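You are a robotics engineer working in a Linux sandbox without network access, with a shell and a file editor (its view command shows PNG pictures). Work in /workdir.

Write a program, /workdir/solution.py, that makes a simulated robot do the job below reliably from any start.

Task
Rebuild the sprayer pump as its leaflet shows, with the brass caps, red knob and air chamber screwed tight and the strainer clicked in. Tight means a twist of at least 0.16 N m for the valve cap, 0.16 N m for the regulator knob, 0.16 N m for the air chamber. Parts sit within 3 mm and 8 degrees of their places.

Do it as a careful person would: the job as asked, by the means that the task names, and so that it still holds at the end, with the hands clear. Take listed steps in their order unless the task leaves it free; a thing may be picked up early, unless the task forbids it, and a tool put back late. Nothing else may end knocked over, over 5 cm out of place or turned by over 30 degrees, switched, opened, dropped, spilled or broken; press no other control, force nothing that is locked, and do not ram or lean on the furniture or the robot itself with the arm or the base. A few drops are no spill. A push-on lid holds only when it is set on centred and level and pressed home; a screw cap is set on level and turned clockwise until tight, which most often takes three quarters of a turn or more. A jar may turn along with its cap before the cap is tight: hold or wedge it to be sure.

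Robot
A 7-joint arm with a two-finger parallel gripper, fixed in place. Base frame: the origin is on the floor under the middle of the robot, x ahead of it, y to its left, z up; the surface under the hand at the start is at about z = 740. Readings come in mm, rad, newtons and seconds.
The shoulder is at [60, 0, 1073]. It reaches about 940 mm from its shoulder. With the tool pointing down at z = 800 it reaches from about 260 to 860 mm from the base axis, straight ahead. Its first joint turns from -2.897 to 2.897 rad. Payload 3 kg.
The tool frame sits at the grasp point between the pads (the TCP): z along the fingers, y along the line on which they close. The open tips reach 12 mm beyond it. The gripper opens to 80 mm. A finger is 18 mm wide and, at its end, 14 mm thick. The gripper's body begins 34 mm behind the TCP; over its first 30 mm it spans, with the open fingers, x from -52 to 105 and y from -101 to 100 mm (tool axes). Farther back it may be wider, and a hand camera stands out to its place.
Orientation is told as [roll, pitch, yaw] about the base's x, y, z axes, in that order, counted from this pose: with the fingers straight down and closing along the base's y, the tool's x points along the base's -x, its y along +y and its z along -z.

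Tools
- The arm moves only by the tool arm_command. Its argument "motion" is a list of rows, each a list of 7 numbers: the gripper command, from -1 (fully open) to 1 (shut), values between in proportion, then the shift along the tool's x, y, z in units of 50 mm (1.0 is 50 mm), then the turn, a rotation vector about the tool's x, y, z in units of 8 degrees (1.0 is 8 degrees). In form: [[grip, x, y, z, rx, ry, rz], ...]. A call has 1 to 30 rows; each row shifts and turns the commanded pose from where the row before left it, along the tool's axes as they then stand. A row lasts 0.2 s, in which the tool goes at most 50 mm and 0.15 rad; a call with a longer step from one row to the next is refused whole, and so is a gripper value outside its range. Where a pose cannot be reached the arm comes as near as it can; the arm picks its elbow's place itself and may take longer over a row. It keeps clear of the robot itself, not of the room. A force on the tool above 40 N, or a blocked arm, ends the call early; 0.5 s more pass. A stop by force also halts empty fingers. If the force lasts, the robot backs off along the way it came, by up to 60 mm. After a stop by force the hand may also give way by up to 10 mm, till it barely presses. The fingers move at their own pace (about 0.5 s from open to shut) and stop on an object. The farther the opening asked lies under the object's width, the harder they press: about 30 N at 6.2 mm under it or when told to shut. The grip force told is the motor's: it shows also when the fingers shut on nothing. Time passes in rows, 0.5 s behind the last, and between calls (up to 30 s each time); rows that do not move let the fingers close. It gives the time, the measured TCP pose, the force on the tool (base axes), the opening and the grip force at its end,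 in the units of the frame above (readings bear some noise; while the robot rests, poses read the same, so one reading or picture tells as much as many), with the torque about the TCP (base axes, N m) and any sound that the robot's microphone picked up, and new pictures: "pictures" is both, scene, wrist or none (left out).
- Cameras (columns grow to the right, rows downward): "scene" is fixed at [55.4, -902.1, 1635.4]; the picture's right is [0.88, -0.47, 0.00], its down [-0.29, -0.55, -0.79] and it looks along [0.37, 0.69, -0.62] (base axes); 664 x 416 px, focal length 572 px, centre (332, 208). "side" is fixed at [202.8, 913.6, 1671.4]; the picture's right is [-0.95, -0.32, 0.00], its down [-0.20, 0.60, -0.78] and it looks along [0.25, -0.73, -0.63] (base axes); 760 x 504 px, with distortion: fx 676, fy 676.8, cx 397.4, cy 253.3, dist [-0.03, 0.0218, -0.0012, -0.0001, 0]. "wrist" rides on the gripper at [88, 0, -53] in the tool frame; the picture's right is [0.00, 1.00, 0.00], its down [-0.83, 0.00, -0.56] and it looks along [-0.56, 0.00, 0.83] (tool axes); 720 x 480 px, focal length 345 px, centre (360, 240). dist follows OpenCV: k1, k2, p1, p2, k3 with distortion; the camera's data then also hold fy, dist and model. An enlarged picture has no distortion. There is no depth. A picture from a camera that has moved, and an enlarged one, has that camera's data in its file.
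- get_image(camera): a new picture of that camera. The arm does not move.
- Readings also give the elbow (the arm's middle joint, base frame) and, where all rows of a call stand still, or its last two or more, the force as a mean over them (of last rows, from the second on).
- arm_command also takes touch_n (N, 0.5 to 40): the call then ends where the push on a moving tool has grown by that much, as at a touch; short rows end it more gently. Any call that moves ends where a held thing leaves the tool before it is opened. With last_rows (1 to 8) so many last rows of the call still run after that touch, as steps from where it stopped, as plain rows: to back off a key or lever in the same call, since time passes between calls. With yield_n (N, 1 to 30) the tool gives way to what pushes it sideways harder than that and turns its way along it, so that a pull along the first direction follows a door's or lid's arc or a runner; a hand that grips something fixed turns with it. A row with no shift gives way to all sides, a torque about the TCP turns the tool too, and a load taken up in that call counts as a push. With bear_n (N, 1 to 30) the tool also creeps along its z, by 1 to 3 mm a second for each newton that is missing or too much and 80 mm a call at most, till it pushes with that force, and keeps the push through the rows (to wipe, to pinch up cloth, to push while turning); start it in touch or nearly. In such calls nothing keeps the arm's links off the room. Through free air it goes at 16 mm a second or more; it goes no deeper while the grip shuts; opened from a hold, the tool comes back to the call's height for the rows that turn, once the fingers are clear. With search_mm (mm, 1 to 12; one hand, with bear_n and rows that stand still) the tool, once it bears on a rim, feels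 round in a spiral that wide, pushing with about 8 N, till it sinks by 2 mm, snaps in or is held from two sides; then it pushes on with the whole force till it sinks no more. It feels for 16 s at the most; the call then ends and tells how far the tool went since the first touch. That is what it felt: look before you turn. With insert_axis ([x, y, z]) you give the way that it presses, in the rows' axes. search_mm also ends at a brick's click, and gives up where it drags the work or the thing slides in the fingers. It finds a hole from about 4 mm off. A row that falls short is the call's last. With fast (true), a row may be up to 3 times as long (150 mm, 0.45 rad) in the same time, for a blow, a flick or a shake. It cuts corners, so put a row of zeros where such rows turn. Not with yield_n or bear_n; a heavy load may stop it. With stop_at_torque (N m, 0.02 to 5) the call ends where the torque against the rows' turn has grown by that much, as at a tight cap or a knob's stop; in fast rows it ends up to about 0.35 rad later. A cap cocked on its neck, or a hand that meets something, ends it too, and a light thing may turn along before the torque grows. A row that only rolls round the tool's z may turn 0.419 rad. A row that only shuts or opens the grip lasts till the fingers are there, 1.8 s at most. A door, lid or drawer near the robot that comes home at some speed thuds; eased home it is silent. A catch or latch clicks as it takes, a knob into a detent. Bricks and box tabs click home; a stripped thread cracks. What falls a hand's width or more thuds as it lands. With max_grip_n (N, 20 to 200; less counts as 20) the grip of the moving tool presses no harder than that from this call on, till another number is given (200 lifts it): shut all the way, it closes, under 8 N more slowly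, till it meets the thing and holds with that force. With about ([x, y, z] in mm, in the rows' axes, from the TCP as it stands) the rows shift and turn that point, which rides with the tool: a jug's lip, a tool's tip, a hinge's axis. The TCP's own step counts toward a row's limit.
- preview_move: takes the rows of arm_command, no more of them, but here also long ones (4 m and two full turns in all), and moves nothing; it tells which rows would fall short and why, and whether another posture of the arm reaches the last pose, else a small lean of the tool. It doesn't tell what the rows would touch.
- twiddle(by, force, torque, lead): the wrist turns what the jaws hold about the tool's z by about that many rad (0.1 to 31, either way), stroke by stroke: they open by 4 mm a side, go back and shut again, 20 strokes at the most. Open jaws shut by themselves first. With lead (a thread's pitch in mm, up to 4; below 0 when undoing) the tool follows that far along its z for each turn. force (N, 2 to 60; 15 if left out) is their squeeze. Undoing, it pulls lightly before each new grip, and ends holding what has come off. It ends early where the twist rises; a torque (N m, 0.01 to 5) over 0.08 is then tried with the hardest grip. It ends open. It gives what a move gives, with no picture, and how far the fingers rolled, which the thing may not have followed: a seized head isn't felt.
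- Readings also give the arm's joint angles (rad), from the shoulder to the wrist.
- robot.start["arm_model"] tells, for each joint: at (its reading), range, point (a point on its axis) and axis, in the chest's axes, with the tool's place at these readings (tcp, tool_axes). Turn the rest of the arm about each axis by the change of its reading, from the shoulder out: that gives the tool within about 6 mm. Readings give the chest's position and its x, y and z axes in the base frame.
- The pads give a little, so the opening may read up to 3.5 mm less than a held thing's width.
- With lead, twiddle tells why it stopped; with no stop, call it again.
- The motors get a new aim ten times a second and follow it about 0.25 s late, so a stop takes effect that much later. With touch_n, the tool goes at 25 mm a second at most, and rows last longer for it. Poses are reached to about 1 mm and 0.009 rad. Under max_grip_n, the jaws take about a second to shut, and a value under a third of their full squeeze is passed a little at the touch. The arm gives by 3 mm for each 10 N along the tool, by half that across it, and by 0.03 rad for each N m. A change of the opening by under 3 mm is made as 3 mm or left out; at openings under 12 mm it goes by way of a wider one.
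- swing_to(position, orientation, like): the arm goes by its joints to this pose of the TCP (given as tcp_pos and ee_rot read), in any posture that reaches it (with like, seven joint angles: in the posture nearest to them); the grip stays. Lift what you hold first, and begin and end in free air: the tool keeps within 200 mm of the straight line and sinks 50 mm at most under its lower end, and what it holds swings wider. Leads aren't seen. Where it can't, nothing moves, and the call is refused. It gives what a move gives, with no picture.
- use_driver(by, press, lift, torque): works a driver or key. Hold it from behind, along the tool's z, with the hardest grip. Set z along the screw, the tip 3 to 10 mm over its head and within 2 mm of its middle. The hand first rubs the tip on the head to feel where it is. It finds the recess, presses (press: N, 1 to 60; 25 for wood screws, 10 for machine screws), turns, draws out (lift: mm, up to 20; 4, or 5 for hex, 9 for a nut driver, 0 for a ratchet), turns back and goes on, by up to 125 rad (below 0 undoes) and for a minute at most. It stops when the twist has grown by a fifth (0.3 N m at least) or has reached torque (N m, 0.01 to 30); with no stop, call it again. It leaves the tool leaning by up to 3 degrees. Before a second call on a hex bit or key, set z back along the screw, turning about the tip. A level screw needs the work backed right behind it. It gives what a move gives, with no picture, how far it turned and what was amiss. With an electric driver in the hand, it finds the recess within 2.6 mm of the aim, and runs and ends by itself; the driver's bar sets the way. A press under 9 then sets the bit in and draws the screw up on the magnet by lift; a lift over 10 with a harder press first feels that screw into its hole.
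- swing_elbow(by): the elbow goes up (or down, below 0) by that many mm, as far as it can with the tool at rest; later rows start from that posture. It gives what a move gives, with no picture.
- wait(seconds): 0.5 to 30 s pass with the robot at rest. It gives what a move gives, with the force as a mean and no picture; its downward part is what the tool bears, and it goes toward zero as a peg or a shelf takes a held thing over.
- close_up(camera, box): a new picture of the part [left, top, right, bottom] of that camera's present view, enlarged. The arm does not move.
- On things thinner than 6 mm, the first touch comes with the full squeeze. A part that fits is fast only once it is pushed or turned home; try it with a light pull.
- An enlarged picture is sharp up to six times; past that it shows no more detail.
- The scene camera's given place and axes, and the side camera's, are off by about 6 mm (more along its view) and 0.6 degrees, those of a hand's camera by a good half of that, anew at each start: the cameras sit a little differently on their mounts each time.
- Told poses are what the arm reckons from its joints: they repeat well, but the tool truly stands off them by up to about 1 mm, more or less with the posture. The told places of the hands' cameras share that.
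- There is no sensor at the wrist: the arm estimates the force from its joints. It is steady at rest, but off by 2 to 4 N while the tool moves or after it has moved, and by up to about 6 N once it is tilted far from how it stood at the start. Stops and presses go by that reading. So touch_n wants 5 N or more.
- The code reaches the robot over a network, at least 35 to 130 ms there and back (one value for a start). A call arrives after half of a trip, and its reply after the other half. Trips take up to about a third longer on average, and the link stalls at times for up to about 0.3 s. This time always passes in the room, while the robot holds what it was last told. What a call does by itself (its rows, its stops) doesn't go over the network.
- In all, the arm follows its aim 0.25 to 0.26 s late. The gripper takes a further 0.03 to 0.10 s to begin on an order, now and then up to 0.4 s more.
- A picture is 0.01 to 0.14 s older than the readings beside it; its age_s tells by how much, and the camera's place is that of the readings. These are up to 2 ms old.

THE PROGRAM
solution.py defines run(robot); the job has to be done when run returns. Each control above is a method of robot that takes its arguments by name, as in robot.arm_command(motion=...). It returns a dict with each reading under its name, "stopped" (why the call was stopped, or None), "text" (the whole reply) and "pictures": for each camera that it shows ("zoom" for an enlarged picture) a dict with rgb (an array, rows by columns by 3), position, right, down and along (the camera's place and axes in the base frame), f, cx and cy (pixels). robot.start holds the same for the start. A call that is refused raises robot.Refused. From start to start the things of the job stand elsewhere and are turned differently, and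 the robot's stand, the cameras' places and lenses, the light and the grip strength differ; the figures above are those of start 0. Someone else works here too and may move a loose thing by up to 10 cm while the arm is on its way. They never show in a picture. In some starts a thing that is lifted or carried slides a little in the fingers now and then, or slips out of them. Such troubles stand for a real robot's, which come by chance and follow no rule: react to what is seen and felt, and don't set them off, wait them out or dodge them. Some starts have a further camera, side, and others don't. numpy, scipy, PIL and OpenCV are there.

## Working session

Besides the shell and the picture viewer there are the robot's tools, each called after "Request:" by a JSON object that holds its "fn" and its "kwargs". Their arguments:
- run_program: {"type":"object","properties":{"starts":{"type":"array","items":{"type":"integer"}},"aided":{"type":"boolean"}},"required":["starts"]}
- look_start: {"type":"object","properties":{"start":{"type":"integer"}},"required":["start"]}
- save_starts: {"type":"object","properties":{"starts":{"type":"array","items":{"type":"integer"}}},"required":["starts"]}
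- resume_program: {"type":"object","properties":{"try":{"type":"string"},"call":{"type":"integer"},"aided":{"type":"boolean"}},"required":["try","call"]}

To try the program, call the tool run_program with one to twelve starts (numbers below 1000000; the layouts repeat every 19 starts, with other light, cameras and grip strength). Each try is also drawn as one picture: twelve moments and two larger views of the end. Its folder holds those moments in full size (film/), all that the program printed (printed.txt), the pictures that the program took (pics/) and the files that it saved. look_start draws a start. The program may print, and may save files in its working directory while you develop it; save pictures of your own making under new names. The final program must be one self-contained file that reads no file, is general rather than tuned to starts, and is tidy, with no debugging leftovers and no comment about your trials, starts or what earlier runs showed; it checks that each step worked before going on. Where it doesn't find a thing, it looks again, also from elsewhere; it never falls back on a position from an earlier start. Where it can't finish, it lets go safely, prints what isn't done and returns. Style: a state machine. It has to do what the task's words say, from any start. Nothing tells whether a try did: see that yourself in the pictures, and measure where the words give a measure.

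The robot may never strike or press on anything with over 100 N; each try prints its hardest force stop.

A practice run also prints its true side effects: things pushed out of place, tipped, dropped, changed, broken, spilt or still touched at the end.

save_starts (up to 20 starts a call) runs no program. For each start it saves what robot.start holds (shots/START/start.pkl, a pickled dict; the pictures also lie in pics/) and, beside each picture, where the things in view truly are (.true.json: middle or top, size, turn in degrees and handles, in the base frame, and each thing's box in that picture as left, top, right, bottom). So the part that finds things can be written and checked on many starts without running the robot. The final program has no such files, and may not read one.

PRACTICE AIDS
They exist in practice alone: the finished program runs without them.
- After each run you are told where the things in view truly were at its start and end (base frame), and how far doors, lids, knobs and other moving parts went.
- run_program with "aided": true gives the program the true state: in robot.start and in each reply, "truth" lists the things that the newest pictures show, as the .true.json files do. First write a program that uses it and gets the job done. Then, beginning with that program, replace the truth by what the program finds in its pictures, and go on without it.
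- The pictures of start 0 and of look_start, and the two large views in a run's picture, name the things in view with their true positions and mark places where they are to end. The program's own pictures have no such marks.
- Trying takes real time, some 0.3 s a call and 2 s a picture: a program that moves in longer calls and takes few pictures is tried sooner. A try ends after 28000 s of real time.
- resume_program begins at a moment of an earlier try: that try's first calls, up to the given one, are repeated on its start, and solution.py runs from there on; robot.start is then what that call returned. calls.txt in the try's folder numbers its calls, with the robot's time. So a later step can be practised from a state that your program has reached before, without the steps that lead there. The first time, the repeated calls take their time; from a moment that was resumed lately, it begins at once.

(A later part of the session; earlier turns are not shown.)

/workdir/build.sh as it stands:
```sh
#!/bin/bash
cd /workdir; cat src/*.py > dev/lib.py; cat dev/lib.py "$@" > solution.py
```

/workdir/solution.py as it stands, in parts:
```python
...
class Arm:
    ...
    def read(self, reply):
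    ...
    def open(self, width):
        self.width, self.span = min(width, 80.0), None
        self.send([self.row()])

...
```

```bash
cd /workdir && cat src/10_core.py src/20_arm.py
```

```text
"""Rebuilds the sprayer pump from its loose parts, in the order of its leaflet.

Lengths are in mm, angles in rad. The tool is always held with its closing axis level, so that
its orientation is a yaw about the vertical and a pitch about that axis (above 0: camera side up).
"""
from dataclasses import dataclass, field, replace
from enum import Enum, auto
from functools import cached_property, lru_cache
from itertools import product

import cv2
import numpy as np
from scipy.ndimage import gaussian_filter1d, map_coordinates
from scipy.optimize import least_squares
from scipy.spatial.transform import Rotation

# ------------------------------------------------------------------------------------ geometry

UP = np.array([0.0, 0.0, 1.0])
TABLE_Z = 740.0
SHOULDER_X = 60.0
YAW_MIDDLE = 0.78                       # the middle of the last joint's range, counted from the arm's bearing
CAMERA_AT = np.array([88.0, 0.0, -53.0])
CAMERA_AXES = np.array([[0.0, -0.827, -0.562], [1.0, 0.0, 0.0], [0.0, -0.562, 0.827]])
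TIP = 12.0                              # how far the fingertips reach beyond the TCP


def unit(v):
    return v / np.linalg.norm(v, axis=-1, keepdims=True)


def wrap(angle):
    return (angle + np.pi) % (2 * np.pi) - np.pi


def level(angle):
    """The level unit vector of a bearing."""
    return np.array([np.cos(angle), np.sin(angle), 0.0])


def turn_z(angle):
    c, s = np.cos(angle), np.sin(angle)
    return np.array([[c, -s, 0.0], [s, c, 0.0], [0.0, 0.0, 1.0]])


def tool_axes(yaw, pitch=0.0):
    c, s = np.cos(pitch), np.sin(pitch)
    return turn_z(yaw) @ np.array([[-c, 0.0, -s], [0.0, 1.0, 0.0], [s, 0.0, -c]])


def bearing(point):
    return np.arctan2(point[1], point[0] - SHOULDER_X)


def at_height(point, z):
    return np.array([point[0], point[1], z], float)


def apart(a, b):
    """The level distance of two points."""
    return float(np.hypot(a[0] - b[0], a[1] - b[1]))


def circle(count):
    angles = np.arange(count) * 2 * np.pi / count
    return np.column_stack([np.cos(angles), np.sin(angles), np.zeros(count)])


def corners(low, high):
    return np.array([(x, y, z) for x in (low[0], high[0]) for y in (low[1], high[1]) for z in (low[2], high[2])], float)


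def lattice(low, high, spacing):
    """Points all over the surface of a box."""
    ticks = [np.linspace(a, b, int(np.ceil((b - a) / spacing)) + 1) for a, b in zip(low, high)]
    points = np.stack(np.meshgrid(*ticks), axis=-1).reshape(-1, 3)
    return points[np.any((points == low) | (points == high), axis=1)]


def make_pose(pos, yaw, pitch=0.0):
    return np.array([*pos, yaw, pitch], float)


def raised(pose, by):
    return pose + (0.0, 0.0, by, 0.0, 0.0)


def camera_pose(eye, yaw, pitch):
    """The pose that puts the hand camera at eye."""
    return make_pose(eye - tool_axes(yaw, pitch) @ CAMERA_AT, yaw, pitch)


class Trouble(Exception):
    """A step did not go as planned."""


# ------------------------------------------------------------------------------------- the arm

# Balls that fill the forearm: the share of the way from wrist to elbow, and how far they stand out to its left.
FOREARM = ((0.0, -12.0), (0.0, 35.0), (0.0, 75.0), (0.15, 0.0), (0.15, 65.0), (0.3, 50.0), (0.45, 20.0), (0.6, 0.0), (0.8, 0.0))
BOWL = np.vstack([circle(int(26 * np.cos(angle))) * np.cos(angle) - UP * np.sin(angle) for angle in np.arange(0.0, 1.5, 0.24)])


class Kinematics:
    """Works out postures from the arm's model, with the elbow up."""

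    def __init__(self, start):
        model, chest = start["arm_model"], np.array(start["chest position"], float)
        axes = np.array(start["chest axes"], float)
        self.at, self.limits = np.array(model["at"]), np.array(model["range"]) + (0.06, -0.06)
        self.limits[2:5] = (-1.0, 1.0), (0.62, self.limits[3, 1]), (-1.4, 1.4)  # elbow up and bent, wrist not flipped
        self.points, self.axes = chest + np.array(model["point"]) @ axes, np.array(model["axis"]) @ axes
        self.tcp, self.tool = chest + np.array(model["tcp"]) @ axes, (np.array(model["tool_axes"]) @ axes).T

    def forward(self, joints):
        """The joints' points and axes, the TCP and the tool's axes."""
        turns = Rotation.from_rotvec(self.axes * (joints - self.at)[:, None]).as_matrix()
        turn, shift, points, axes = np.eye(3), np.zeros(3), [], []
        for point, axis, own in zip(self.points, self.axes, turns):
            points.append(turn @ point + shift)
            axes.append(turn @ axis)
            turn = turn @ own
            shift = points[-1] - turn @ point
        return np.array(points), np.array(axes), turn @ self.tcp + shift, turn @ self.tool

    def too_far(self, pose):
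        """A quick test for poses that the stretched arm cannot reach."""
        along = tool_axes(*pose[3:])[:, 2]
        span = pose[:3] - 207.0 * along - self.points[0]
        return np.hypot(span @ along, np.linalg.norm(np.cross(span, along)) - 88.0) > 716.5

    def solve(self, pose, joints=None):
        """The joint angles for a pose, starting from given ones; None if it is out of reach."""
        if joints is None:
            level_tool = make_pose(pose[:3] - 0.25 * apart(pose, self.points[0]) * level(bearing(pose)) + UP * 60.0, pose[3])
            joints = np.array([bearing(pose), 0.3, 0.0, 2.0, 0.0, 0.85, bearing(pose) - pose[3]])
            for share in (0.0, 0.5):
                joints = self.approach(level_tool + share * (pose - level_tool), joints, 5)[0]
        joints, reached = self.approach(pose, joints, 30)
        return joints if reached else None

    def approach(self, pose, joints, rounds):
        goal = tool_axes(*pose[3:])
        for _ in range(rounds):
            points, axes, tcp, tool = self.forward(joints)
            miss = np.r_[(pose[:3] - tcp) / 300.0, Rotation.from_matrix(goal @ tool.T).as_rotvec()]
            if np.linalg.norm(miss) < 0.002:
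                return joints, True
            ease = np.where(np.min(abs(joints[:, None] - self.limits), axis=1) < 1e-6, 0.2, 1.0) * (1, 1, 0.3, 1, 1, 1, 1)
            slopes = np.hstack([np.cross(axes, tcp - points) / 300.0, axes]).T * ease
            step = slopes.T @ np.linalg.solve(slopes @ slopes.T + 1e-4 * np.eye(6), miss) * ease
            joints = np.clip(joints + step / max(1.0, abs(step).max() / 0.35), *self.limits.T)
        return joints, False

    def links(self, joints):
        """Points on the underside of the forearm and the wrist."""
        points, axes, _, _ = self.forward(joints)
        elbow, wrist, head = points[3], points[5], points[6] - axes[6] * ((points[6] - points[5]) @ axes[6])
        middles = [(wrist + (elbow - wrist) * share + axes[5] * aside, 60.0) for share, aside in FOREARM]
        middles += [(head + axes[6] * along, 52.0) for along in (-15.0, 30.0, 70.0)]
        return np.vstack([middle + radius * BOWL for middle, radius in middles])


class Arm:
    """Absolute moves on top of the robot's relative rows.

    aim is the commanded pose, width the commanded opening and span the width of a firmly held part.
    """

    def __init__(self, robot):
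        self.robot, self.heard = robot, ""
        self.read(robot.start)
        self.take_stock()
        self.width, self.span = self.opening, None

    def read(self, reply):
        self.reply = reply
        self.pos = np.array(reply["tcp_pos"], float)
        self.axes = Rotation.from_euler("xyz", reply["ee_rot"]).as_matrix() @ tool_axes(0.0)
        self.joints = np.array(reply["joint angles"], float)
        self.opening = reply["opening"]
        self.force = np.array(reply.get("mean force", reply["wrist_force"]), float)
        self.heard += str(reply.get("heard", ""))
        return reply

    def take_stock(self):
        """Takes the measured pose for the commanded one, after a call that ended who knows where."""
        near = bearing(self.pos) - self.joints[6]
        yaw = near + wrap(np.arctan2(-self.axes[0, 1], self.axes[1, 1]) - near)
        self.aim = make_pose(self.pos, yaw, np.arctan2(self.axes[2, 0], -self.axes[2, 2]))

    def anchor(self, joints=None):
        """Sets the robot's commanded pose to the one counted here, in a given posture. Only in free air."""
        joints = self.joints if joints is None else joints
        self.read(self.robot.swing_to(position=self.aim[:3].tolist(), like=joints.tolist(),
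                                      orientation=[0.0, float(self.aim[4]), float(wrap(self.aim[3]))]))

    def row(self, shift=(0.0, 0.0, 0.0), turn=(0.0, 0.0, 0.0)):
        grip = np.clip(1.0 - self.width / 40.0, -1.0, 1.0)
        return [float(v) for v in (grip, *np.divide(shift, 50.0), *np.divide(turn, np.radians(8.0)))]

    def rows_through(self, poses, step):
        rows, last = [], self.aim
        for pose in poses:
            change = pose - last
            count = int(np.ceil(max(np.linalg.norm(change[:3]) / step, np.hypot(*change[3:]) / 0.14, 1e-6)))
            for i in range(count):
                a, b = last + change * i / count, last + change * (i + 1) / count
                axes = tool_axes(*a[3:])
                turn = Rotation.from_matrix(axes.T @ tool_axes(*b[3:])).as_rotvec()
                rows.append(self.row(axes.T @ (b - a)[:3], turn))
            last = pose
        return rows

    def send(self, rows, **options):
        """Runs rows; gives the reason why they were cut short, if they were."""
        for i in range(0, len(rows), 30):
            stopped = self.read(self.robot.arm_command(motion=rows[i:i + 30], **options))["stopped"]
            if self.span is not None and not self.holding():
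                raise Trouble("the part has slipped out of the fingers")
            if "out of reach" in self.reply["text"]:
                raise Trouble("the arm fell short of its goal")
            if stopped:
                return stopped
        return None

    def follow(self, *poses, step=45.0, rest=0):
        """Goes through free air by way of poses, then rests for some rows."""
        stopped = self.send(self.rows_through(poses, step) + [self.row()] * rest)
        self.aim = poses[-1].copy()
        if stopped:
            raise Trouble(stopped)

    def rise(self, by, step=10.0, rest=0):
        self.follow(raised(self.aim, by), step=step, rest=rest)

    def lower(self, z, touch, step):
        """Goes straight down till the TCP is at a height; tells whether a touch of so many newtons came first."""
        goal = raised(self.aim, z - self.pos[2])
        touched = self.send(self.rows_through([goal], step), touch_n=touch) is not None
        self.aim = raised(goal, self.pos[2] - goal[2]) if touched else goal
        return touched

    def land(self, z, touch=9.0):
        """Goes slowly down to a height, or onto what lies in the way; gives the height reached."""
        self.rise(-1.5 if self.lower(z, touch, 1.5) else 0.0, rest=1)
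        return self.pos[2]

    def ease_off(self):
        """Stops pressing down."""
        if self.aim[2] < self.pos[2] - 0.5:
            self.rise(self.pos[2] - self.aim[2], step=3.0)

    def settle(self, pos, within=0.3):
        """Nudges the tool, against the joints' friction, till it stands at pos."""
        for _ in range(4):
            miss = pos - self.pos
            if np.linalg.norm(miss * (1.0, 1.0, 0.5)) < within:
                break
            self.follow(self.aim + (*miss * 0.8, 0.0, 0.0), rest=1)

    def feel_for_hole(self, push, radius):
        """Bears down and feels round for the way in."""
        self.send([self.row()] * 3, bear_n=push, search_mm=radius)
        self.take_stock()

    def twiddle(self, **how):
        """Turns what stands between the fingers; gives the reason why it stopped, if it did."""
        stopped = self.read(self.robot.twiddle(**how))["stopped"]
        self.take_stock()
        self.width = self.opening
        return stopped

    def feel_twist(self, least):
        """Grips hard and turns clockwise by small steps; tells whether the thing bears that twist."""
        self.width = 0.0
        self.send([self.row()] * 3)
        idle, twist = self.reply["ft_torque"][2], 0.0
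        for _ in range(6):
            self.send([self.row(turn=(0.0, 0.0, 0.01)), self.row(), self.row()])
            twist = self.reply["ft_torque"][2] - idle
            if twist >= least:
                break
        self.take_stock()
        self.twist = twist
        return twist >= least

    def open(self, width):
        self.width, self.span = min(width, 80.0), None
        self.send([self.row()])

    def close(self, span):
        """Shuts the fingers firmly on a thing of that width; tells whether they hold such a thing."""
        self.width = span - 7.0
        self.send([self.row()] * 2)
        self.span = span if span - 4.0 < self.opening < span + 2.0 else None
        return self.span is not None

    def holding(self):
        return self.span is not None and self.opening > self.span - 4.0
```

```bash
cd /workdir && cat src/60_plan.py dev/log.py
```

```text
# ------------------------------------------------------------------------------------ planning

# How each kind is held to be fitted: the height of the fingertips over its foot, and its width there.
FIT_HOLD = {SEAT: (4.5, 22.0), BALL: (4.0, 16.0), CAGE: (15.5, 22.0), CAP: (6.0, 36.8), PLUNGER: (14.0, 11.8),
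            SPRING: (8.0, 20.6), KNOB: (16.0, 37.0), STRAINER: (33.5, 13.0), RING: (6.0, 7.0), CHAMBER: (38.0, 43.8)}
RING_WALL = 16.3        # the ring is pinched by its wall, this far from its middle
# The stretch of each kind, along its axis, by which it is moved about the table.
WAIST = {SEAT: (0.5, 8.5), BALL: (5.5, 10.5), CAGE: (1.0, 21.0), CAP: (1.0, 21.0), PLUNGER: (0.5, 10.0),
         SPRING: (1.0, 21.0), KNOB: (2.0, 38.0), STRAINER: (22.0, 31.0), RING: (0.0, 4.0), CHAMBER: (2.0, 58.0)}
# How far each kind may lean when it is let go and still come to stand.
RIGHTS_ITSELF = {SEAT: 0.8, CAGE: 0.45, CAP: 0.6, PLUNGER: 0.4, SPRING: 0.45, KNOB: 0.35, STRAINER: 0.08, CHAMBER: 0.08}
MARGINS = (7.0, 4.5, 2.5, 1.0)
PITCHES = np.arange(-5, 12) * 0.1
PAD_SPOTS = np.array([(0.0, 0.0, 1.0), (0.0, 0.0, 7.0), (-5.0, 0.0, 8.5), (3.0, 0.0, 9.5), (6.0, 0.0, 9.5)])
HAND_BODY = np.vstack([lattice((-32.0, -102.0, -100.0), (32.0, 102.0, -34.0), 13.0),
                       lattice((-25.0, -32.0, -40.0), (25.0, 25.0, 4.0), 12.0) @ CAMERA_AXES.T + CAMERA_AT,
                       lattice((32.0, -15.0, -110.0), (80.0, 15.0, -68.0), 15.0),
                       lattice((-52.0, -40.0, -110.0), (-32.0, 40.0, -44.0), 13.0)])


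@lru_cache(maxsize=64)
def hand_points(opening):
    """Points all over the hand, in the tool's frame."""
    finger = np.vstack([lattice((-9.0, 0.0, -5.0), (9.0, 14.0, TIP), 4.7)] + [
        lattice((-10.0, 0.0, z), (10.0, 14.0 + (-5.0 - z) * 0.68, z), 6.0) for z in (-11.0, -18.0, -26.0)])
    finger = finger + (0.0, opening / 2, 0.0)
    return np.vstack([finger, finger * (1.0, -1.0, 1.0), HAND_BODY])


def placed(points, pose):
    return pose[:3] + points @ tool_axes(*pose[3:]).T


def lowest_tip(pitch):
    """How far the fingertips reach below the TCP."""
    return TIP * np.cos(pitch) + 9.0 * abs(np.sin(pitch))


def in_hand(part, pos, axes):
    """A part's place in the tool's frame."""
    return replace(part, centre=(part.centre - pos) @ axes, axis=part.axis @ axes)


def in_room(held, pos, axes):
    return replace(held, centre=pos + axes @ held.centre, axis=axes @ held.axis)


def yaws_round(point, step=np.radians(10.0)):
    """All yaws, the most comfortable at a point first."""
    turns = np.arange(-np.pi, np.pi, step) + YAW_MIDDLE
    return bearing(point) + turns[np.argsort(abs(turns))]


def yaw_at(point, yaw):
    """The same yaw, counted so that the last joint gets to it at a point."""
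    middle = bearing(point) + YAW_MIDDLE
    return middle + wrap(yaw - middle)


class Purpose(Enum):
    FIT = auto()        # the part goes straight to the pump
    STAND = auto()      # it is stood up on the table
    SHIFT = auto()      # it is put where it is easier to get at


@dataclass
class Grasp:
    purpose: Purpose
    pose: np.ndarray
    span: float         # the part's width between the pads
    merit: float
    opening: float      # between the fingers as they go down round the part


class Planner:
    """Finds grasps, places and ways on which the arm touches nothing."""

    def __init__(self, kinematics, bench):
        self.kinematics, self.bench = kinematics, bench
        self.thorough = False       # whether to search finely, and to make do with hardly any room

    def terrains(self, blocks):
        return {margin: Terrain(self.bench.pump, blocks, margin) for margin in MARGINS + (0.1,) * self.thorough}

    def reaches(self, pose, terrain):
        """The joint angles for a pose, if there are any that keep the wrist and forearm clear."""
        joints = self.kinematics.solve(pose)
        return joints if joints is not None and terrain.shortfall(self.kinematics.links(joints)) <= 0 else None

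    def best(self, grasps, terrains, accept=lambda grasp: True):
        """The best of some grasps, by merit and by the room round the open fingers."""
        rated = []
        for grasp in grasps:
            if self.kinematics.too_far(grasp.pose):
                continue
            fitting = []
            for margin, terrain in reversed(terrains.items()):
                opening = min(round(grasp.opening + 2.0 * np.clip(margin + 1.5, 2.0, 6.0)), 80)
                if terrain.shortfall(placed(hand_points(opening), grasp.pose)) > 0:
                    break
                fitting = [replace(grasp, merit=grasp.merit + 3.0 * np.log(margin), opening=opening)]
            rated += fitting
        for grasp in sorted(rated, key=lambda g: -g.merit)[:250]:
            if self.reaches(grasp.pose, terrains[MARGINS[1]]) is not None and accept(grasp):
                return grasp
        return None

    def grasp(self, part, near_yaw=None, shift_only=False, without=()):
        """The best way to pick a part up, or None."""
        terrains = self.terrains(self.bench.blocks([part, *without]))

        def comfort(yaw):
            return -0.4 * abs(yaw - bearing(part.centre)) + (near_yaw is not None and abs(yaw - near_yaw) < 0.12)

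        grasp = None
        if part.kind is RING or (part.upright and not shift_only):
            grasp = self.best(self.from_above(part, Purpose.SHIFT if shift_only else Purpose.FIT, comfort), terrains,
                              lambda g: self.kinematics.solve(g.pose + (*level(bearing(g.pose)) * 10.0, 0.0, 0.0)) is not None)
        elif not shift_only:
            grasp = self.best(self.slanted(part, Purpose.STAND, comfort), terrains, lambda g: self.can_stand(part, g))
        return grasp or self.best(self.slanted(part, Purpose.SHIFT, comfort) + self.endwise(part, comfort), terrains)

    def blockers(self, part):
        """The loose parts that must go before a part can be picked up, the nearest first."""
        others = sorted((other for other in self.bench.loose if other is not part), key=lambda o: apart(o.centre, part.centre))
        for other in others[:5]:
            if self.grasp(part, without=[other]) is not None:
                return [other]
        grasp = self.grasp(part, without=others)
        if grasp is None:
            return []
        points = np.vstack([placed(hand_points(grasp.opening), grasp.pose), self.kinematics.links(self.kinematics.solve(grasp.pose))])
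        return [other for other in others if Terrain(self.bench.pump, self.bench.blocks_of(other), MARGINS[1]).shortfall(points) > 0]

    def from_above(self, part, purpose, comfort):
        """Grasps with the fingers straight down, as a part is held to be fitted."""
        tips, span = FIT_HOLD[part.kind]
        pos = part.at(max(tips, self.bench.pump.origin[2] + 1.3 - part.bottom) + TIP)
        return [Grasp(purpose, make_pose(pos + tool_axes(yaw)[:, 1] * aside, yaw), span, comfort(yaw), span)
                for yaw in yaws_round(pos) for aside in ((RING_WALL, -RING_WALL) if part.kind is RING else (0.0,))]

    def slanted(self, part, purpose, comfort):
        """Grasps at any slant that take a part by its waist. To shift a lying one, they may be a little askew."""
        (low, high), span = WAIST[part.kind], 2.0 * part.kind.radius
        waist = np.array([part.at(height) for height in np.linspace(low, high, 29)])
        spots = waist[[14, 22] if high - low < 30.0 else [3, 11, 17, 22, 27]]
        if part.lying:
            skews = (0.0, -0.2, 0.2, -0.4, 0.4) if purpose is Purpose.SHIFT else (0.0,)
            along = np.arctan2(part.axis[1], part.axis[0])
            yaws = [(yaw_at(part.centre, along + turn + skew), abs(skew)) for turn in (0.0, np.pi) for skew in skews]
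        else:
            yaws = [(yaw, 0.0) for yaw in yaws_round(part.centre, np.radians(3.0 if self.thorough else 10.0))]
        floor, points, grasps = part.bottom, part.points(), []
        for (yaw, skew), pitch in product(yaws, PITCHES):
            axes, room = tool_axes(yaw, pitch), span / np.cos(skew) + 18.0 * np.tan(skew)
            if self.kinematics.too_far(make_pose(part.centre - 15.0 * axes[:, 2], yaw, pitch)):
                continue
            merit = comfort(yaw) - 5.0 * skew - max(2.0 * pitch, -6.0 * pitch) * (purpose is Purpose.SHIFT)
            for spot, on_pad in product(spots, PAD_SPOTS * (np.copysign(1.0, pitch), 1.0, 1.0)):
                pos = spot - axes @ on_pad
                pos[2] = max(pos[2], floor + 2.0 + lowest_tip(pitch))
                x, _, z = ((waist - pos) @ axes).T
                covered = np.mean((abs(x) < 8.5) & (z > -5.0) & (z < TIP - 1.0)) * (high - low)
                if covered >= 3.5 and np.min((points - pos) @ axes[:, 2]) > -30.0:
                    hold = 0.3 * min(covered, 12.0) - 0.06 * on_pad[2] - 0.05 * apart(spot, part.centre)
                    grasps.append(Grasp(purpose, make_pose(pos, yaw, pitch), span, merit + hold, room))
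        return grasps

    def endwise(self, part, comfort):
        """Grasps that take a lying part by its ends. The pads sit off its axis, to bear on a hollow foot's wall."""
        yaws = [yaw_at(part.centre, np.arctan2(part.axis[1], part.axis[0]) + turn) for turn in (-np.pi / 2, np.pi / 2)]
        return [Grasp(Purpose.SHIFT, make_pose(part.centre - tool_axes(yaw, pitch) @ (-4.0, 0.0, 8.0), yaw, pitch),
                      part.kind.height, comfort(yaw) - 4.0 - 2.0 * abs(pitch), part.kind.height)
                for yaw, pitch in product(yaws, PITCHES) if part.lying]

    def standing_pitches(self, held):
        """The pitches at which a held part would come to stand, the surest first."""
        exact = np.arctan2(held.axis[0], -held.axis[2])
        return [exact - np.sign(exact) * lean for lean in np.arange(0.0, RIGHTS_ITSELF[held.kind] + 0.01, 0.08)]

    def can_stand(self, part, grasp):
        held = in_hand(part, grasp.pose[:3], tool_axes(*grasp.pose[3:]))
        for pitch in self.standing_pitches(held):
            pose = self.resting_pose(held, np.zeros(3), 0.0, pitch)
            if -0.7 < pitch < 1.25 and placed(hand_points(80), pose)[:, 2].min() > self.bench.pump.origin[2] + 3.0:
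                return True
        return False

    def resting_pose(self, held, spot, yaw, pitch):
        """The pose in which a held part rests on the table at a spot."""
        part = in_room(held, np.zeros(3), tool_axes(yaw, pitch))
        height = max(0.3 - part.bottom, 1.5 + lowest_tip(pitch))
        return make_pose(at_height(spot - part.centre, self.bench.pump.origin[2] + height), yaw, pitch)

    def put_down(self, held, purpose, now):
        """The pose in which to let a held part go, at a clear spot within easy reach."""
        pump = self.bench.pump
        room, clear = self.bench.terrain(32.0), self.bench.terrain(5.0)
        spots = [pump.place((x, y, 0.0)) for x in np.arange(-310.0, 0.0, 25.0) for y in np.arange(-380.0, 381.0, 25.0)]
        spots = [spot for spot in spots if 430.0 < np.hypot(*spot[:2]) < 690.0
                 and room.shortfall(spot + UP * 33.0 + np.vstack([circle(12) * held.kind.radius, np.zeros(3)])) <= 0]
        spots.sort(key=lambda spot: apart(spot, now) + 0.7 * apart(spot, pump.origin))
        pitches = self.standing_pitches(held) if purpose is Purpose.STAND else [now[4]]
        points = np.vstack([hand_points(round(2.0 * held.kind.radius + 14.0))])
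        for pitch in pitches:
            for spot in spots[:60]:
                for yaw in sorted(yaws_round(spot, np.radians(20.0)), key=lambda y: abs(y - bearing(spot) - now[3] + bearing(now))):
                    pose = self.resting_pose(held, spot, yaw, pitch)
                    part = in_room(held, pose[:3], tool_axes(yaw, pitch))
                    if (clear.shortfall(placed(points, pose)) <= 0 and self.reaches(pose, clear) is not None
                            and self.leads_on(part, purpose) and self.route(now, pose, 2.0 * held.kind.radius, held)):
                        return pose
        raise Trouble("there is no room to put the part down")

    def leads_on(self, part, purpose):
        if purpose is Purpose.STAND or part.upright:
            return True
        grasp = self.grasp(part)
        return grasp is not None and grasp.purpose is Purpose.STAND

    def stance(self, held, foot, opening, near_yaw):
        """The best upright pose that brings a held part's foot to a place on the pump, with room to open the fingers."""
        blocks = [block for block in self.bench.blocks() if apart(block.middle, self.bench.pump.local(foot)) > 5.0]
        stances = [Grasp(Purpose.FIT, make_pose(foot - tool_axes(yaw) @ held.at(0.0), yaw), opening,
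                         -0.4 * abs(yaw - near_yaw) - 0.3 * abs(yaw - bearing(foot)), opening - 5.0) for yaw in yaws_round(foot)]
        stance = self.best(stances, self.terrains(blocks))
        if stance is None:
            raise Trouble("there is no room for the hand at the port")
        return stance.pose

    def look_pose(self, spot, yaw, opening, height, off):
        """A pose from which the hand camera looks down on a spot, from as near as it can to a level offset."""
        terrain = self.bench.airway()
        back = -level(bearing(spot))
        stances = [(yaw, 0.3), (yaw, 0.6), (bearing(spot), 0.3), (bearing(spot) + np.pi, 0.6), (bearing(spot), 0.0)]
        for aside, rise, (yaw, pitch) in product((0.0, 45.0, 90.0, 140.0), (0.0, 50.0, 100.0), stances):
            eye = spot + off + back * aside + UP * (height + rise)
            pose = camera_pose(eye, yaw, pitch)
            x, y, z = (spot - eye) @ tool_axes(yaw, pitch) @ CAMERA_AXES
            if (abs(x) < 0.6 * z and -0.42 * z < y < 0.05 * z and not self.kinematics.too_far(pose - (*back * 12.0, 0, 0))
                    and terrain.shortfall(placed(hand_points(round(opening)), pose)) <= 0 and self.reaches(pose, terrain) is not None):
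                return pose
        raise Trouble("there is no place to look from")

    def route(self, start, goal, opening, held=None):
        """Poses that lead from start up, across and down to goal, as low as is safe; or None."""
        terrain = self.bench.airway()
        points = hand_points(round(opening))
        points = points if held is None else np.vstack([points, held.points()])

        def drawn_in(pose):
            return pose - (*level(bearing(pose)) * max(np.hypot(*pose[:2]) - 600.0, 0.0), 0.0, 0.0)

        def upright(pose):
            return make_pose(drawn_in(pose)[:3], pose[3])

        best = None
        for via in ([], [drawn_in(start)], [drawn_in(goal)], [drawn_in(start), drawn_in(goal)],
                    [upright(start), upright(goal)], [drawn_in(start), upright(start), upright(goal), drawn_in(goal)]):
            poses = self.skim([start, *via, goal], points, terrain)
            if poses is not None:
                rise = max(pose[2] for pose in poses) - max(start[2], goal[2], poses[0][2], poses[-1][2])
                if best is None or rise < best[0]:
                    best = (rise, poses)
                if rise < 70.0:
                    break
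        return None if best is None else best[1]

    def skim(self, waypoints, points, terrain):
        """Poses along waypoints, each raised till it clears the terrain; None if one is out of reach."""
        poses = [waypoints[0]]
        for a, b in zip(waypoints, waypoints[1:]):
            count = int(np.ceil(max(apart(a, b) / 14.0, np.hypot(*(b - a)[3:]) / 0.066, 1.0)))
            poses += [a + (b - a) * (i + 1) / count for i in range(count)]
        poses = np.array(poses)
        joints, needs = self.kinematics.solve(poses[0]), []
        for pose, turn in zip(poses, np.gradient(poses[:, 3] - bearing(poses.T))):
            pose = raised(pose, max(terrain.shortfall(placed(points, pose)), 0.0))
            joints = self.kinematics.solve(pose, joints)
            if joints is None or (joints[5] < 0.25 and abs(pose[4]) > 0.05 and abs(turn) > 0.015):
                return None             # a slanted tool that turns on a straight wrist would flip it
            needs.append(pose[2] + max(terrain.shortfall(self.kinematics.links(joints)), 0.0))
        steps = abs(np.subtract.outer(np.arange(len(poses)), np.arange(len(poses))))
        poses[:, 2] = np.max(np.array(needs) - 9.0 * np.maximum(steps - 2, 0), axis=1)
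        return [*poses[:-1:2], poses[-1]]

# ---- dev hooks
import pickle, traceback, zlib
_LOG=open('log.txt','w'); _TR=open('trace.txt','w'); _REC=[]
def L(*a): _LOG.write(' '.join(str(x) for x in a).replace(', ',',')+'\n'); _LOG.flush()
_print=print
def print(*a):
    L('!!',_JOB[0].robot.n,*a)
    if 'not done' not in str(a[0]): _print(str(a[0])[:300])
def R(x,n=1): return np.round(np.asarray(x,float),n).tolist()
KNOWN=('text','pictures','truth','stopped','joint angles','joints allow a turn about the tool\'s z of','elbow','chest position','chest axes','time_s','tcp_pos','ee_rot','wrist_force','ft_torque','opening','gripper_force','mean force','stops so far','strokes')
class Spy:
    def __init__(s,r): s.r=r; s.start=r.start; s.Refused=r.Refused; s.n=0; s.truth=[]
    def __getattr__(s,name):
        def call(**k):
            rep=getattr(s.r,name)(**k); s.n+=1
            if rep.get('pictures'): s.truth=rep.get('truth') or []
            if 'tcp_pos' in rep:
                _TR.write(f"{s.n} {rep['time_s']} {name} {[a for a in k if a!='motion']} {rep['tcp_pos']} {rep['ee_rot']} o{rep['opening']} g{rep['gripper_force']} F{rep['wrist_force']} T{rep['ft_torque']} j{R(rep['joint angles'],2)}\n".replace(', ',',')); _TR.flush()
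                ex={a:b for a,b in rep.items() if a not in KNOWN and not a.startswith('stopped in')}
                st=rep.get('stopped'); st=None if st and 'as much as was asked' in st else st
                if st or ex: L(f'  #{s.n} {name}',str(st)[:110],str(ex)[:260])
            return rep
        return call
def _near(job,kind,c):
    T=[t for t in job.robot.truth if t['name']==kind.name]
    t=min(T,key=lambda t:np.linalg.norm(np.array(t['centre'])-c)) if T else None
    return t if t and np.linalg.norm(np.array(t['centre'])-c)<40 else None
def _keep(self,what,p,v,t=None,**more):
    arm=self.arm; _REC.append(dict(what=what,n=self.robot.n,kind=p.kind.name,pic=v.picture,mount=self.mount,cast=self.cast,pos=arm.pos,axes=arm.axes,opening=arm.opening,centre=p.centre,axis=p.axis,truth=t,**more))
def _note(self,what,sight=None):
    arm=self.arm; s=f'{what} z{arm.pos[2]:.1f} o{arm.opening} F{R(arm.force,0)}'
    if what=='pre':
        p=self.part; q,ag=fit_resting(p,[sight]); t=_near(self,q.kind,q.centre)
        s=f'pre {self.grasp.purpose.name} at{R(p.centre,0)} m{p.match:.2f} y{self.grasp.pose[3]-bearing(arm.pos):.1f} p{self.grasp.pose[4]:.1f} fit{R((q.centre-p.centre)[:2])} {ag:.2f} sh{sight.shown_share(p):.2f} co{sight.colour_share(p):.2f} truth{t and R(np.array(t["centre"])-p.centre)}'
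        _keep(self,what,p,sight.view,t)
    if what in ('over','down'):
        p=self.carried(); S=self.sight_of(p,8.0); t=_near(self,p.kind,p.centre)
        q,ag=fit_outline(p,[S],arm.axes.T[[0,2]],spread=1.0)
        s=f'{what} o{arm.opening} fit{R(((q.centre-p.centre)@arm.axes)[[0,2]])} {ag:.2f} sh{S.shown_share(p):.2f} co{S.colour_share(p):.2f} truth{t and (R((np.array(t["centre"])-p.centre)@arm.axes),t["tilt"])}'
        _keep(self,what,p,S.view,t)
    if what.startswith('check'):
        p=self.fitted_part(); t=_near(self,p.kind,p.centre); s=f'{what} truth{t and (R(np.array(t["centre"])-p.centre),t["tilt"])}'
        _keep(self,'check',p,self.check_view,t)
    if what.startswith('tight'): s+=f' twist {arm.twist:.2f}'
    L(f'{arm.reply["time_s"]:.0f}s #{self.robot.n}',(self.part.kind.name.split()[-1] if self.part else ''),s)
Job.note=_note
_JOB=[None]
def setup(job): pass
def run(robot):
    job=_JOB[0]=Job(Spy(robot)); job.seed=zlib.crc32(np.asarray(robot.start['pictures']['wrist']['rgb']).tobytes()); setup(job)
    try: job.run()
    except Exception: L(traceback.format_exc()); _print(traceback.format_exc()[-400:])
    L('END',len(job.todo))
    pickle.dump(dict(rec=_REC,pump=job.bench and (job.bench.pump.origin,job.bench.pump.heading),leaflet=job.bench and (job.bench.leaflet.foot,job.bench.leaflet.turn)),open('rec.pkl','wb'))
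```

```bash
cd /workdir && ./build.sh dev/log.py && python3 -c "import ast;ast.parse(open('solution.py').read())" && nproc
```

```text
2
```

Request:
{"fn": "run_program", "kwargs": {"starts": [3,4,5,6,15,2], "aided": true}}

```text
start 3: the program ran to its end; ended at 459 s after 295 calls; force stops 3, the hardest at 54 N; side effects: none; picture: runs/020_start3/film.png
truly, at the start (base frame, mm): valve seat middle [773.0, 160.0, 744.0], turned 31.0 degrees; valve ball middle [815.0, 173.0, 748.0], turned -99.0 degrees; valve seat middle [504.0, 234.0, 744.0], turned 92.0 degrees; valve ball middle [581.0, 80.0, 748.0], turned 84.0 degrees; valve seat middle [729.0, 104.0, 744.0], turned -14.0 degrees; valve ball middle [753.0, 208.0, 748.0], turned -89.0 degrees; valve seat middle [745.0, 2.0, 744.0], turned 7.0 degrees; valve ball middle [595.0, 196.0, 748.0], turned 126.0 degrees; valve cage middle [852.0, 281.0, 751.0], turned 21.0 degrees; valve cage middle [421.0, 200.0, 751.0], turned -167.0 degrees; valve cage middle [528.0, 38.0, 751.0], turned 25.0 degrees; regulator plunger middle [460.0, -66.0, 754.0], turned -89.0 degrees; regulator spring middle [617.0, 310.0, 751.0], turned -137.0 degrees; sealing ring middle [680.0, -235.0, 757.0], turned -90.0 degrees; valve cap middle [786.0, -122.0, 751.0], turned 120.0 degrees; valve cap middle [857.0, -309.0, 751.0], turned -4.0 degrees
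truly, at the end (base frame, mm): valve seat middle [630.0, 4.0, 766.0], turned 28.0 degrees; valve ball middle [815.0, 173.0, 748.0], turned -99.0 degrees; valve seat middle [630.0, -60.0, 766.0], turned 87.0 degrees; valve ball middle [581.0, 80.0, 748.0], turned 84.0 degrees; valve seat middle [630.0, -124.0, 766.0], turned -16.0 degrees; valve ball middle [753.0, 208.0, 748.0], turned -89.0 degrees; valve seat middle [698.0, 12.0, 766.0], turned -2.0 degrees; valve ball middle [595.0, 196.0, 748.0], turned 126.0 degrees; valve cage middle [852.0, 281.0, 751.0], turned 21.0 degrees; valve cage middle [421.0, 200.0, 751.0], turned -167.0 degrees; valve cage middle [528.0, 38.0, 751.0], turned 25.0 degrees; regulator plunger middle [460.0, -66.0, 754.0], turned -89.0 degrees; regulator spring middle [617.0, 310.0, 751.0], turned -137.0 degrees; sealing ring middle [680.0, -235.0, 757.0], turned -90.0 degrees; valve cap middle [786.0, -122.0, 751.0], turned 120.0 degrees; valve cap middle [857.0, -309.0, 751.0], turned -4.0 degrees
the valve seat is not home
the valve seat is not home
the valve seat is not home
the valve seat is not home
the valve seat is not home
the valve seat is not home
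the valve seat is not home
nudge: stopped in row 4: the force on the tool passed its limit at 40 N (the readings are from after the stop); the commanded pose is now the measured one
recover: stopped in row 3: the force on the tool passed its limit at 50 N (the readings are from after the stop); the commanded pose is now the measured one
leave: stopped in row 3: the force on the tool passed its limit at 54 N (the readings are from after the stop); the commanded pose is now the measured one

start 4: the program ran to its end; ended at 248 s after 158 calls; force stops 5, the hardest at 60 N; side effects: none; picture: runs/020_start4/film.png
truly, at the start (base frame, mm): valve seat middle [595.0, -37.0, 744.0], turned -49.0 degrees; valve ball middle [819.0, -16.0, 748.0], turned 63.0 degrees; valve seat middle [552.0, -248.0, 744.0], turned -45.0 degrees; valve ball middle [628.0, -91.0, 748.0], turned -73.0 degrees; valve seat middle [632.0, 124.0, 744.0], turned 114.0 degrees; valve ball middle [734.0, -271.0, 754.0], turned -8.0 degrees; valve seat middle [779.0, 38.0, 744.0], turned -40.0 degrees; valve ball middle [635.0, 68.0, 748.0], turned 60.0 degrees; valve cage middle [813.0, -59.0, 751.0], turned 107.0 degrees; valve cage middle [833.0, -115.0, 751.0], turned 138.0 degrees; valve cage middle [484.0, -165.0, 751.0], turned 58.0 degrees; regulator plunger middle [835.0, 71.0, 754.0], turned -50.0 degrees; regulator spring middle [769.0, 106.0, 751.0], turned 62.0 degrees; sealing ring middle [732.0, -333.0, 757.0], turned -87.0 degrees; valve cap middle [808.0, -337.0, 751.0], turned -64.0 degrees; valve cap middle [651.0, -360.0, 751.0], turned -5.0 degrees
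truly, at the end (base frame, mm): valve seat middle [595.0, -37.0, 744.0], turned -49.0 degrees; valve ball middle [819.0, -16.0, 748.0], turned 63.0 degrees; valve seat middle [552.0, -248.0, 744.0], turned -45.0 degrees; valve ball middle [628.0, -91.0, 748.0], turned -73.0 degrees; valve seat middle [632.0, 124.0, 744.0], turned 114.0 degrees; valve ball middle [734.0, -271.0, 754.0], turned -8.0 degrees; valve seat middle [680.0, -96.0, 766.0], turned -40.0 degrees; valve ball middle [635.0, 68.0, 748.0], turned 60.0 degrees; valve cage middle [813.0, -59.0, 751.0], turned 107.0 degrees; valve cage middle [833.0, -115.0, 751.0], turned 138.0 degrees; valve cage middle [484.0, -165.0, 751.0], turned 58.0 degrees; regulator plunger middle [835.0, 71.0, 754.0], turned -50.0 degrees; regulator spring middle [769.0, 106.0, 751.0], turned 62.0 degrees; sealing ring middle [732.0, -333.0, 757.0], turned -87.0 degrees; valve cap middle [808.0, -337.0, 751.0], turned -64.0 degrees; valve cap middle [651.0, -360.0, 751.0], turned -5.0 degrees
the valve seat is not home
the valve seat is not home
the valve seat is not home
the valve seat is not home
the valve seat is not home
the valve seat is not home
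nudge: stopped in row 4: the force on the tool passed its limit at 40 N (the readings are from after the stop); the commanded pose is now the measured one
recover: stopped in row 3: the force on the tool passed its limit at 40 N (the readings are from after the stop); the commanded pose is now the measured one
recover: stopped in row 3: the force on the tool passed its limit at 60 N (the readings are from after the stop); the commanded pose is now the measured one
leave: stopped in row 2: the force on the tool passed its limit at 49 N (the readings are from after the stop); the commanded pose is now the measured one

start 5: the program ran to its end; ended at 361 s after 249 calls; force stops 5, the hardest at 75 N; side effects: none; picture: runs/020_start5/film.png
truly, at the start (base frame, mm): valve seat middle [780.0, -282.0, 744.0], turned -59.0 degrees; valve ball middle [763.0, 67.0, 748.0], turned 72.0 degrees; valve seat middle [723.0, 21.0, 744.0], turned 82.0 degrees; valve ball middle [606.0, 179.0, 748.0], turned 167.0 degrees; valve seat middle [568.0, -332.0, 744.0], turned 83.0 degrees; valve ball middle [779.0, -102.0, 748.0], turned -4.0 degrees; valve seat middle [539.0, -108.0, 744.0], turned -130.0 degrees; valve ball middle [735.0, -360.0, 748.0], turned -168.0 degrees; valve cage middle [803.0, 179.0, 751.0], turned -177.0 degrees; valve cage middle [793.0, -230.0, 751.0], turned 64.0 degrees; valve cage middle [863.0, 76.0, 751.0], turned 132.0 degrees; regulator plunger middle [785.0, -161.0, 754.0], turned 134.0 degrees; regulator spring middle [931.0, 146.0, 751.0], turned 134.0 degrees; sealing ring middle [680.0, -385.0, 757.0], turned -90.0 degrees; valve cap middle [455.0, -397.0, 751.0], turned -150.0 degrees; valve cap middle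 [477.0, -230.0, 751.0], turned 87.0 degrees
truly, at the end (base frame, mm): valve seat middle [630.0, -274.0, 766.0], turned -63.0 degrees; valve ball middle [763.0, 67.0, 748.0], turned 72.0 degrees; valve seat middle [630.0, -146.0, 766.0], turned 74.0 degrees; valve ball middle [606.0, 179.0, 748.0], turned 167.0 degrees; valve seat middle [698.0, -138.0, 766.0], turned 85.0 degrees; valve ball middle [779.0, -102.0, 748.0], turned -4.0 degrees; valve seat middle [630.0, -210.0, 766.0], turned -136.0 degrees; valve ball middle [735.0, -360.0, 748.0], turned -168.0 degrees; valve cage middle [803.0, 179.0, 751.0], turned -177.0 degrees; valve cage middle [793.0, -230.0, 751.0], turned 64.0 degrees; valve cage middle [863.0, 76.0, 751.0], turned 132.0 degrees; regulator plunger middle [785.0, -161.0, 754.0], turned 134.0 degrees; regulator spring middle [931.0, 146.0, 751.0], turned 134.0 degrees; sealing ring middle [680.0, -385.0, 757.0], turned -90.0 degrees; valve cap middle [455.0, -397.0, 751.0], turned -150.0 degrees; valve cap middle [477.0, -230.0, 751.0], turned 87.0 degrees
the valve seat is not home
the valve seat is not home
the valve seat is not home
the valve seat is not home
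the valve seat is not home
nudge: stopped in row 5: the force on the tool passed its limit at 40 N (the readings are from after the stop); the commanded pose is now the measured one
recover: stopped in row 3: the force on the tool passed its limit at 40 N (the readings are from after the stop); the commanded pose is now the measured one
recover: stopped in row 3: the force on the tool passed its limit at 75 N (the readings are from after the stop); the commanded pose is now the measured one
recover: stopped in row 3: the force on the tool passed its limit at 72 N (the readings are from after the stop); the commanded pose is now the measured one
recover: stopped in row 3: the force on the tool passed its limit at 48 N (the readings are from after the stop); the commanded pose is now the measured one
the valve seat is not home

start 6: the program ran to its end; ended at 268 s after 162 calls; force stops 3, the hardest at 45 N; side effects: none; picture: runs/020_start6/film.png
truly, at the start (base frame, mm): valve seat middle [466.0, -16.0, 744.0], turned 67.0 degrees; valve ball middle [607.0, 329.0, 748.0], turned -178.0 degrees; valve seat middle [773.0, 280.0, 744.0], turned -51.0 degrees; valve ball middle [527.0, 303.0, 748.0], turned -34.0 degrees; valve seat middle [708.0, 152.0, 744.0], turned -54.0 degrees; valve ball middle [820.0, 38.0, 748.0], turned 91.0 degrees; valve seat middle [497.0, 208.0, 744.0], turned 74.0 degrees; valve ball middle [800.0, -12.0, 748.0], turned 14.0 degrees; valve cage middle [526.0, -27.0, 751.0], turned -85.0 degrees; valve cage middle [787.0, 194.0, 751.0], turned 72.0 degrees; valve cage middle [630.0, 383.0, 751.0], turned 147.0 degrees; regulator plunger middle [746.0, -88.0, 754.0], turned 171.0 degrees; regulator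 spring middle [772.0, 89.0, 751.0], turned 73.0 degrees; sealing ring middle [680.0, -185.0, 757.0], turned -90.0 degrees; valve cap middle [740.0, -249.0, 751.0], turned -161.0 degrees; valve cap middle [691.0, -342.0, 751.0], turned 166.0 degrees
truly, at the end (base frame, mm): valve seat middle [466.0, -16.0, 744.0], turned 67.0 degrees; valve ball middle [607.0, 329.0, 748.0], turned -178.0 degrees; valve seat middle [773.0, 280.0, 744.0], turned -51.0 degrees; valve ball middle [527.0, 303.0, 748.0], turned -34.0 degrees; valve seat middle [708.0, 152.0, 744.0], turned -54.0 degrees; valve ball middle [820.0, 38.0, 748.0], turned 91.0 degrees; valve seat middle [630.0, 54.0, 766.0], turned 71.0 degrees; valve ball middle [800.0, -12.0, 748.0], turned 14.0 degrees; valve cage middle [526.0, -27.0, 751.0], turned -85.0 degrees; valve cage middle [787.0, 194.0, 751.0], turned 72.0 degrees; valve cage middle [630.0, 383.0, 751.0], turned 147.0 degrees; regulator plunger middle [746.0, -88.0, 754.0], turned 171.0 degrees; regulator spring middle [772.0, 89.0, 751.0], turned 73.0 degrees; sealing ring middle [680.0, -185.0, 757.0], turned -90.0 degrees; valve cap middle [740.0, -249.0, 751.0], turned -161.0 degrees; valve cap middle [691.0, -342.0, 751.0], turned 166.0 degrees
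the valve seat is not home
the valve seat is not home
nudge: stopped in row 5: the force on the tool passed its limit at 42 N (the readings are from after the stop); the commanded pose is now the measured one
recover: stopped in row 3: the force on the tool passed its limit at 45 N (the readings are from after the stop); the commanded pose is now the measured one
the valve seat is not home
the valve seat is not home
the valve seat is not home
the valve seat is not home
the valve seat is not home

start 15: the program ran to its end; ended at 1578 s after 819 calls; force stops 0; side effects: none; picture: runs/020_start15/film.png
truly, at the start (base frame, mm): valve seat middle [621.0, -277.0, 744.0], turned -56.0 degrees; valve ball middle [552.0, 115.0, 748.0], turned 169.0 degrees; valve seat middle [512.0, 161.0, 744.0], turned -114.0 degrees; valve ball middle [742.0, 57.0, 748.0], turned -86.0 degrees; valve seat middle [737.0, 211.0, 744.0], turned -71.0 degrees; valve ball middle [596.0, 200.0, 748.0], turned 60.0 degrees; valve seat middle [538.0, 314.0, 744.0], turned 32.0 degrees; valve ball middle [820.0, -50.0, 748.0], turned -114.0 degrees; valve cage middle [587.0, 251.0, 751.0], turned -132.0 degrees; valve cage middle [407.0, 137.0, 751.0], turned 88.0 degrees; valve cage middle [535.0, -24.0, 751.0], turned -25.0 degrees; regulator plunger middle [557.0, 96.0, 754.0], turned 56.0 degrees; regulator spring middle [716.0, 331.0, 751.0], turned -144.0 degrees; sealing ring middle [680.0, -235.0, 757.0], turned -90.0 degrees; valve cap middle [504.0, -131.0, 751.0], turned -163.0 degrees; valve cap middle [784.0, -293.0, 751.0], turned 12.0 degrees
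truly, at the end (base frame, mm): valve seat middle [698.0, 12.0, 766.0], turned -63.0 degrees; valve ball middle [630.0, -60.0, 776.0], turned 144.0 degrees; valve seat middle [630.0, -60.0, 766.0], turned -120.0 degrees; valve ball middle [630.0, -124.0, 776.0], turned -86.0 degrees; valve seat middle [630.0, 4.0, 766.0], turned -75.0 degrees; valve ball middle [630.0, 4.0, 776.0], turned 53.0 degrees; valve seat middle [630.0, -124.0, 766.0], turned 27.0 degrees; valve ball middle [698.0, 12.0, 776.0], turned -178.0 degrees; valve cage middle [630.0, 4.0, 782.0], turned -137.0 degrees; valve cage middle [630.0, -124.0, 782.0], turned -26.0 degrees; regulator plunger middle [697.0, 11.0, 798.0], turned 60.0 degrees; regulator spring middle [697.0, 11.0, 805.0], turned -149.0 degrees; sealing ring middle [698.0, -60.0, 777.0], turned -85.0 degrees; valve cap middle [630.0, 4.0, 786.0], turned -153.0 degrees; valve cap middle [630.0, -60.0, 786.0], turned -1.0 degrees; valve cap middle [630.0, -124.0, 786.0], turned 161.0 degrees
the valve seat is not home
the valve cage is not where it was

start 2: the program ran to its end; ended at 320 s after 193 calls; force stops 0; side effects: none; picture: runs/020_start2/film.png
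truly, at the start (base frame, mm): valve seat middle [721.0, 135.0, 744.0], turned 44.0 degrees; valve ball middle [674.0, 290.0, 748.0], turned -156.0 degrees; valve seat middle [446.0, 274.0, 744.0], turned 29.0 degrees; valve ball middle [596.0, 79.0, 748.0], turned -104.0 degrees; valve seat middle [784.0, -187.0, 744.0], turned 1.0 degrees; valve ball middle [789.0, 137.0, 748.0], turned -64.0 degrees; valve seat middle [781.0, 14.0, 744.0], turned -69.0 degrees; valve ball middle [510.0, -112.0, 748.0], turned -174.0 degrees; valve cage middle [794.0, 84.0, 751.0], turned -11.0 degrees; valve cage middle [523.0, 37.0, 751.0], turned -146.0 degrees; valve cage middle [750.0, 218.0, 751.0], turned -66.0 degrees; regulator plunger middle [469.0, -38.0, 754.0], turned -124.0 degrees; regulator spring middle [729.0, 342.0, 751.0], turned -114.0 degrees; sealing ring middle [680.0, -235.0, 757.0], turned -90.0 degrees; valve cap middle [539.0, -29.0, 751.0], turned -73.0 degrees; valve cap middle [578.0, -242.0, 751.0], turned 147.0 degrees
truly, at the end (base frame, mm): valve seat middle [630.0, 4.0, 766.0], turned 30.0 degrees; valve ball middle [674.0, 290.0, 748.0], turned -156.0 degrees; valve seat middle [446.0, 274.0, 744.0], turned 29.0 degrees; valve ball middle [596.0, 79.0, 748.0], turned -104.0 degrees; valve seat middle [784.0, -187.0, 744.0], turned 1.0 degrees; valve ball middle [789.0, 137.0, 748.0], turned -64.0 degrees; valve seat middle [781.0, 14.0, 744.0], turned -69.0 degrees; valve ball middle [510.0, -112.0, 748.0], turned -174.0 degrees; valve cage middle [794.0, 84.0, 751.0], turned -11.0 degrees; valve cage middle [523.0, 37.0, 751.0], turned -146.0 degrees; valve cage middle [750.0, 218.0, 751.0], turned -66.0 degrees; regulator plunger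 middle [469.0, -38.0, 754.0], turned -124.0 degrees; regulator spring middle [729.0, 342.0, 751.0], turned -114.0 degrees; sealing ring middle [680.0, -235.0, 757.0], turned -90.0 degrees; valve cap middle [539.0, -29.0, 751.0], turned -73.0 degrees; valve cap middle [578.0, -242.0, 751.0], turned 147.0 degrees
the valve seat is not home
the valve seat is not home
the valve seat is not home
the valve seat is not home
the valve seat is not home
the valve seat is not home
the valve seat is not home
the valve seat is not home
the valve seat is not home
```

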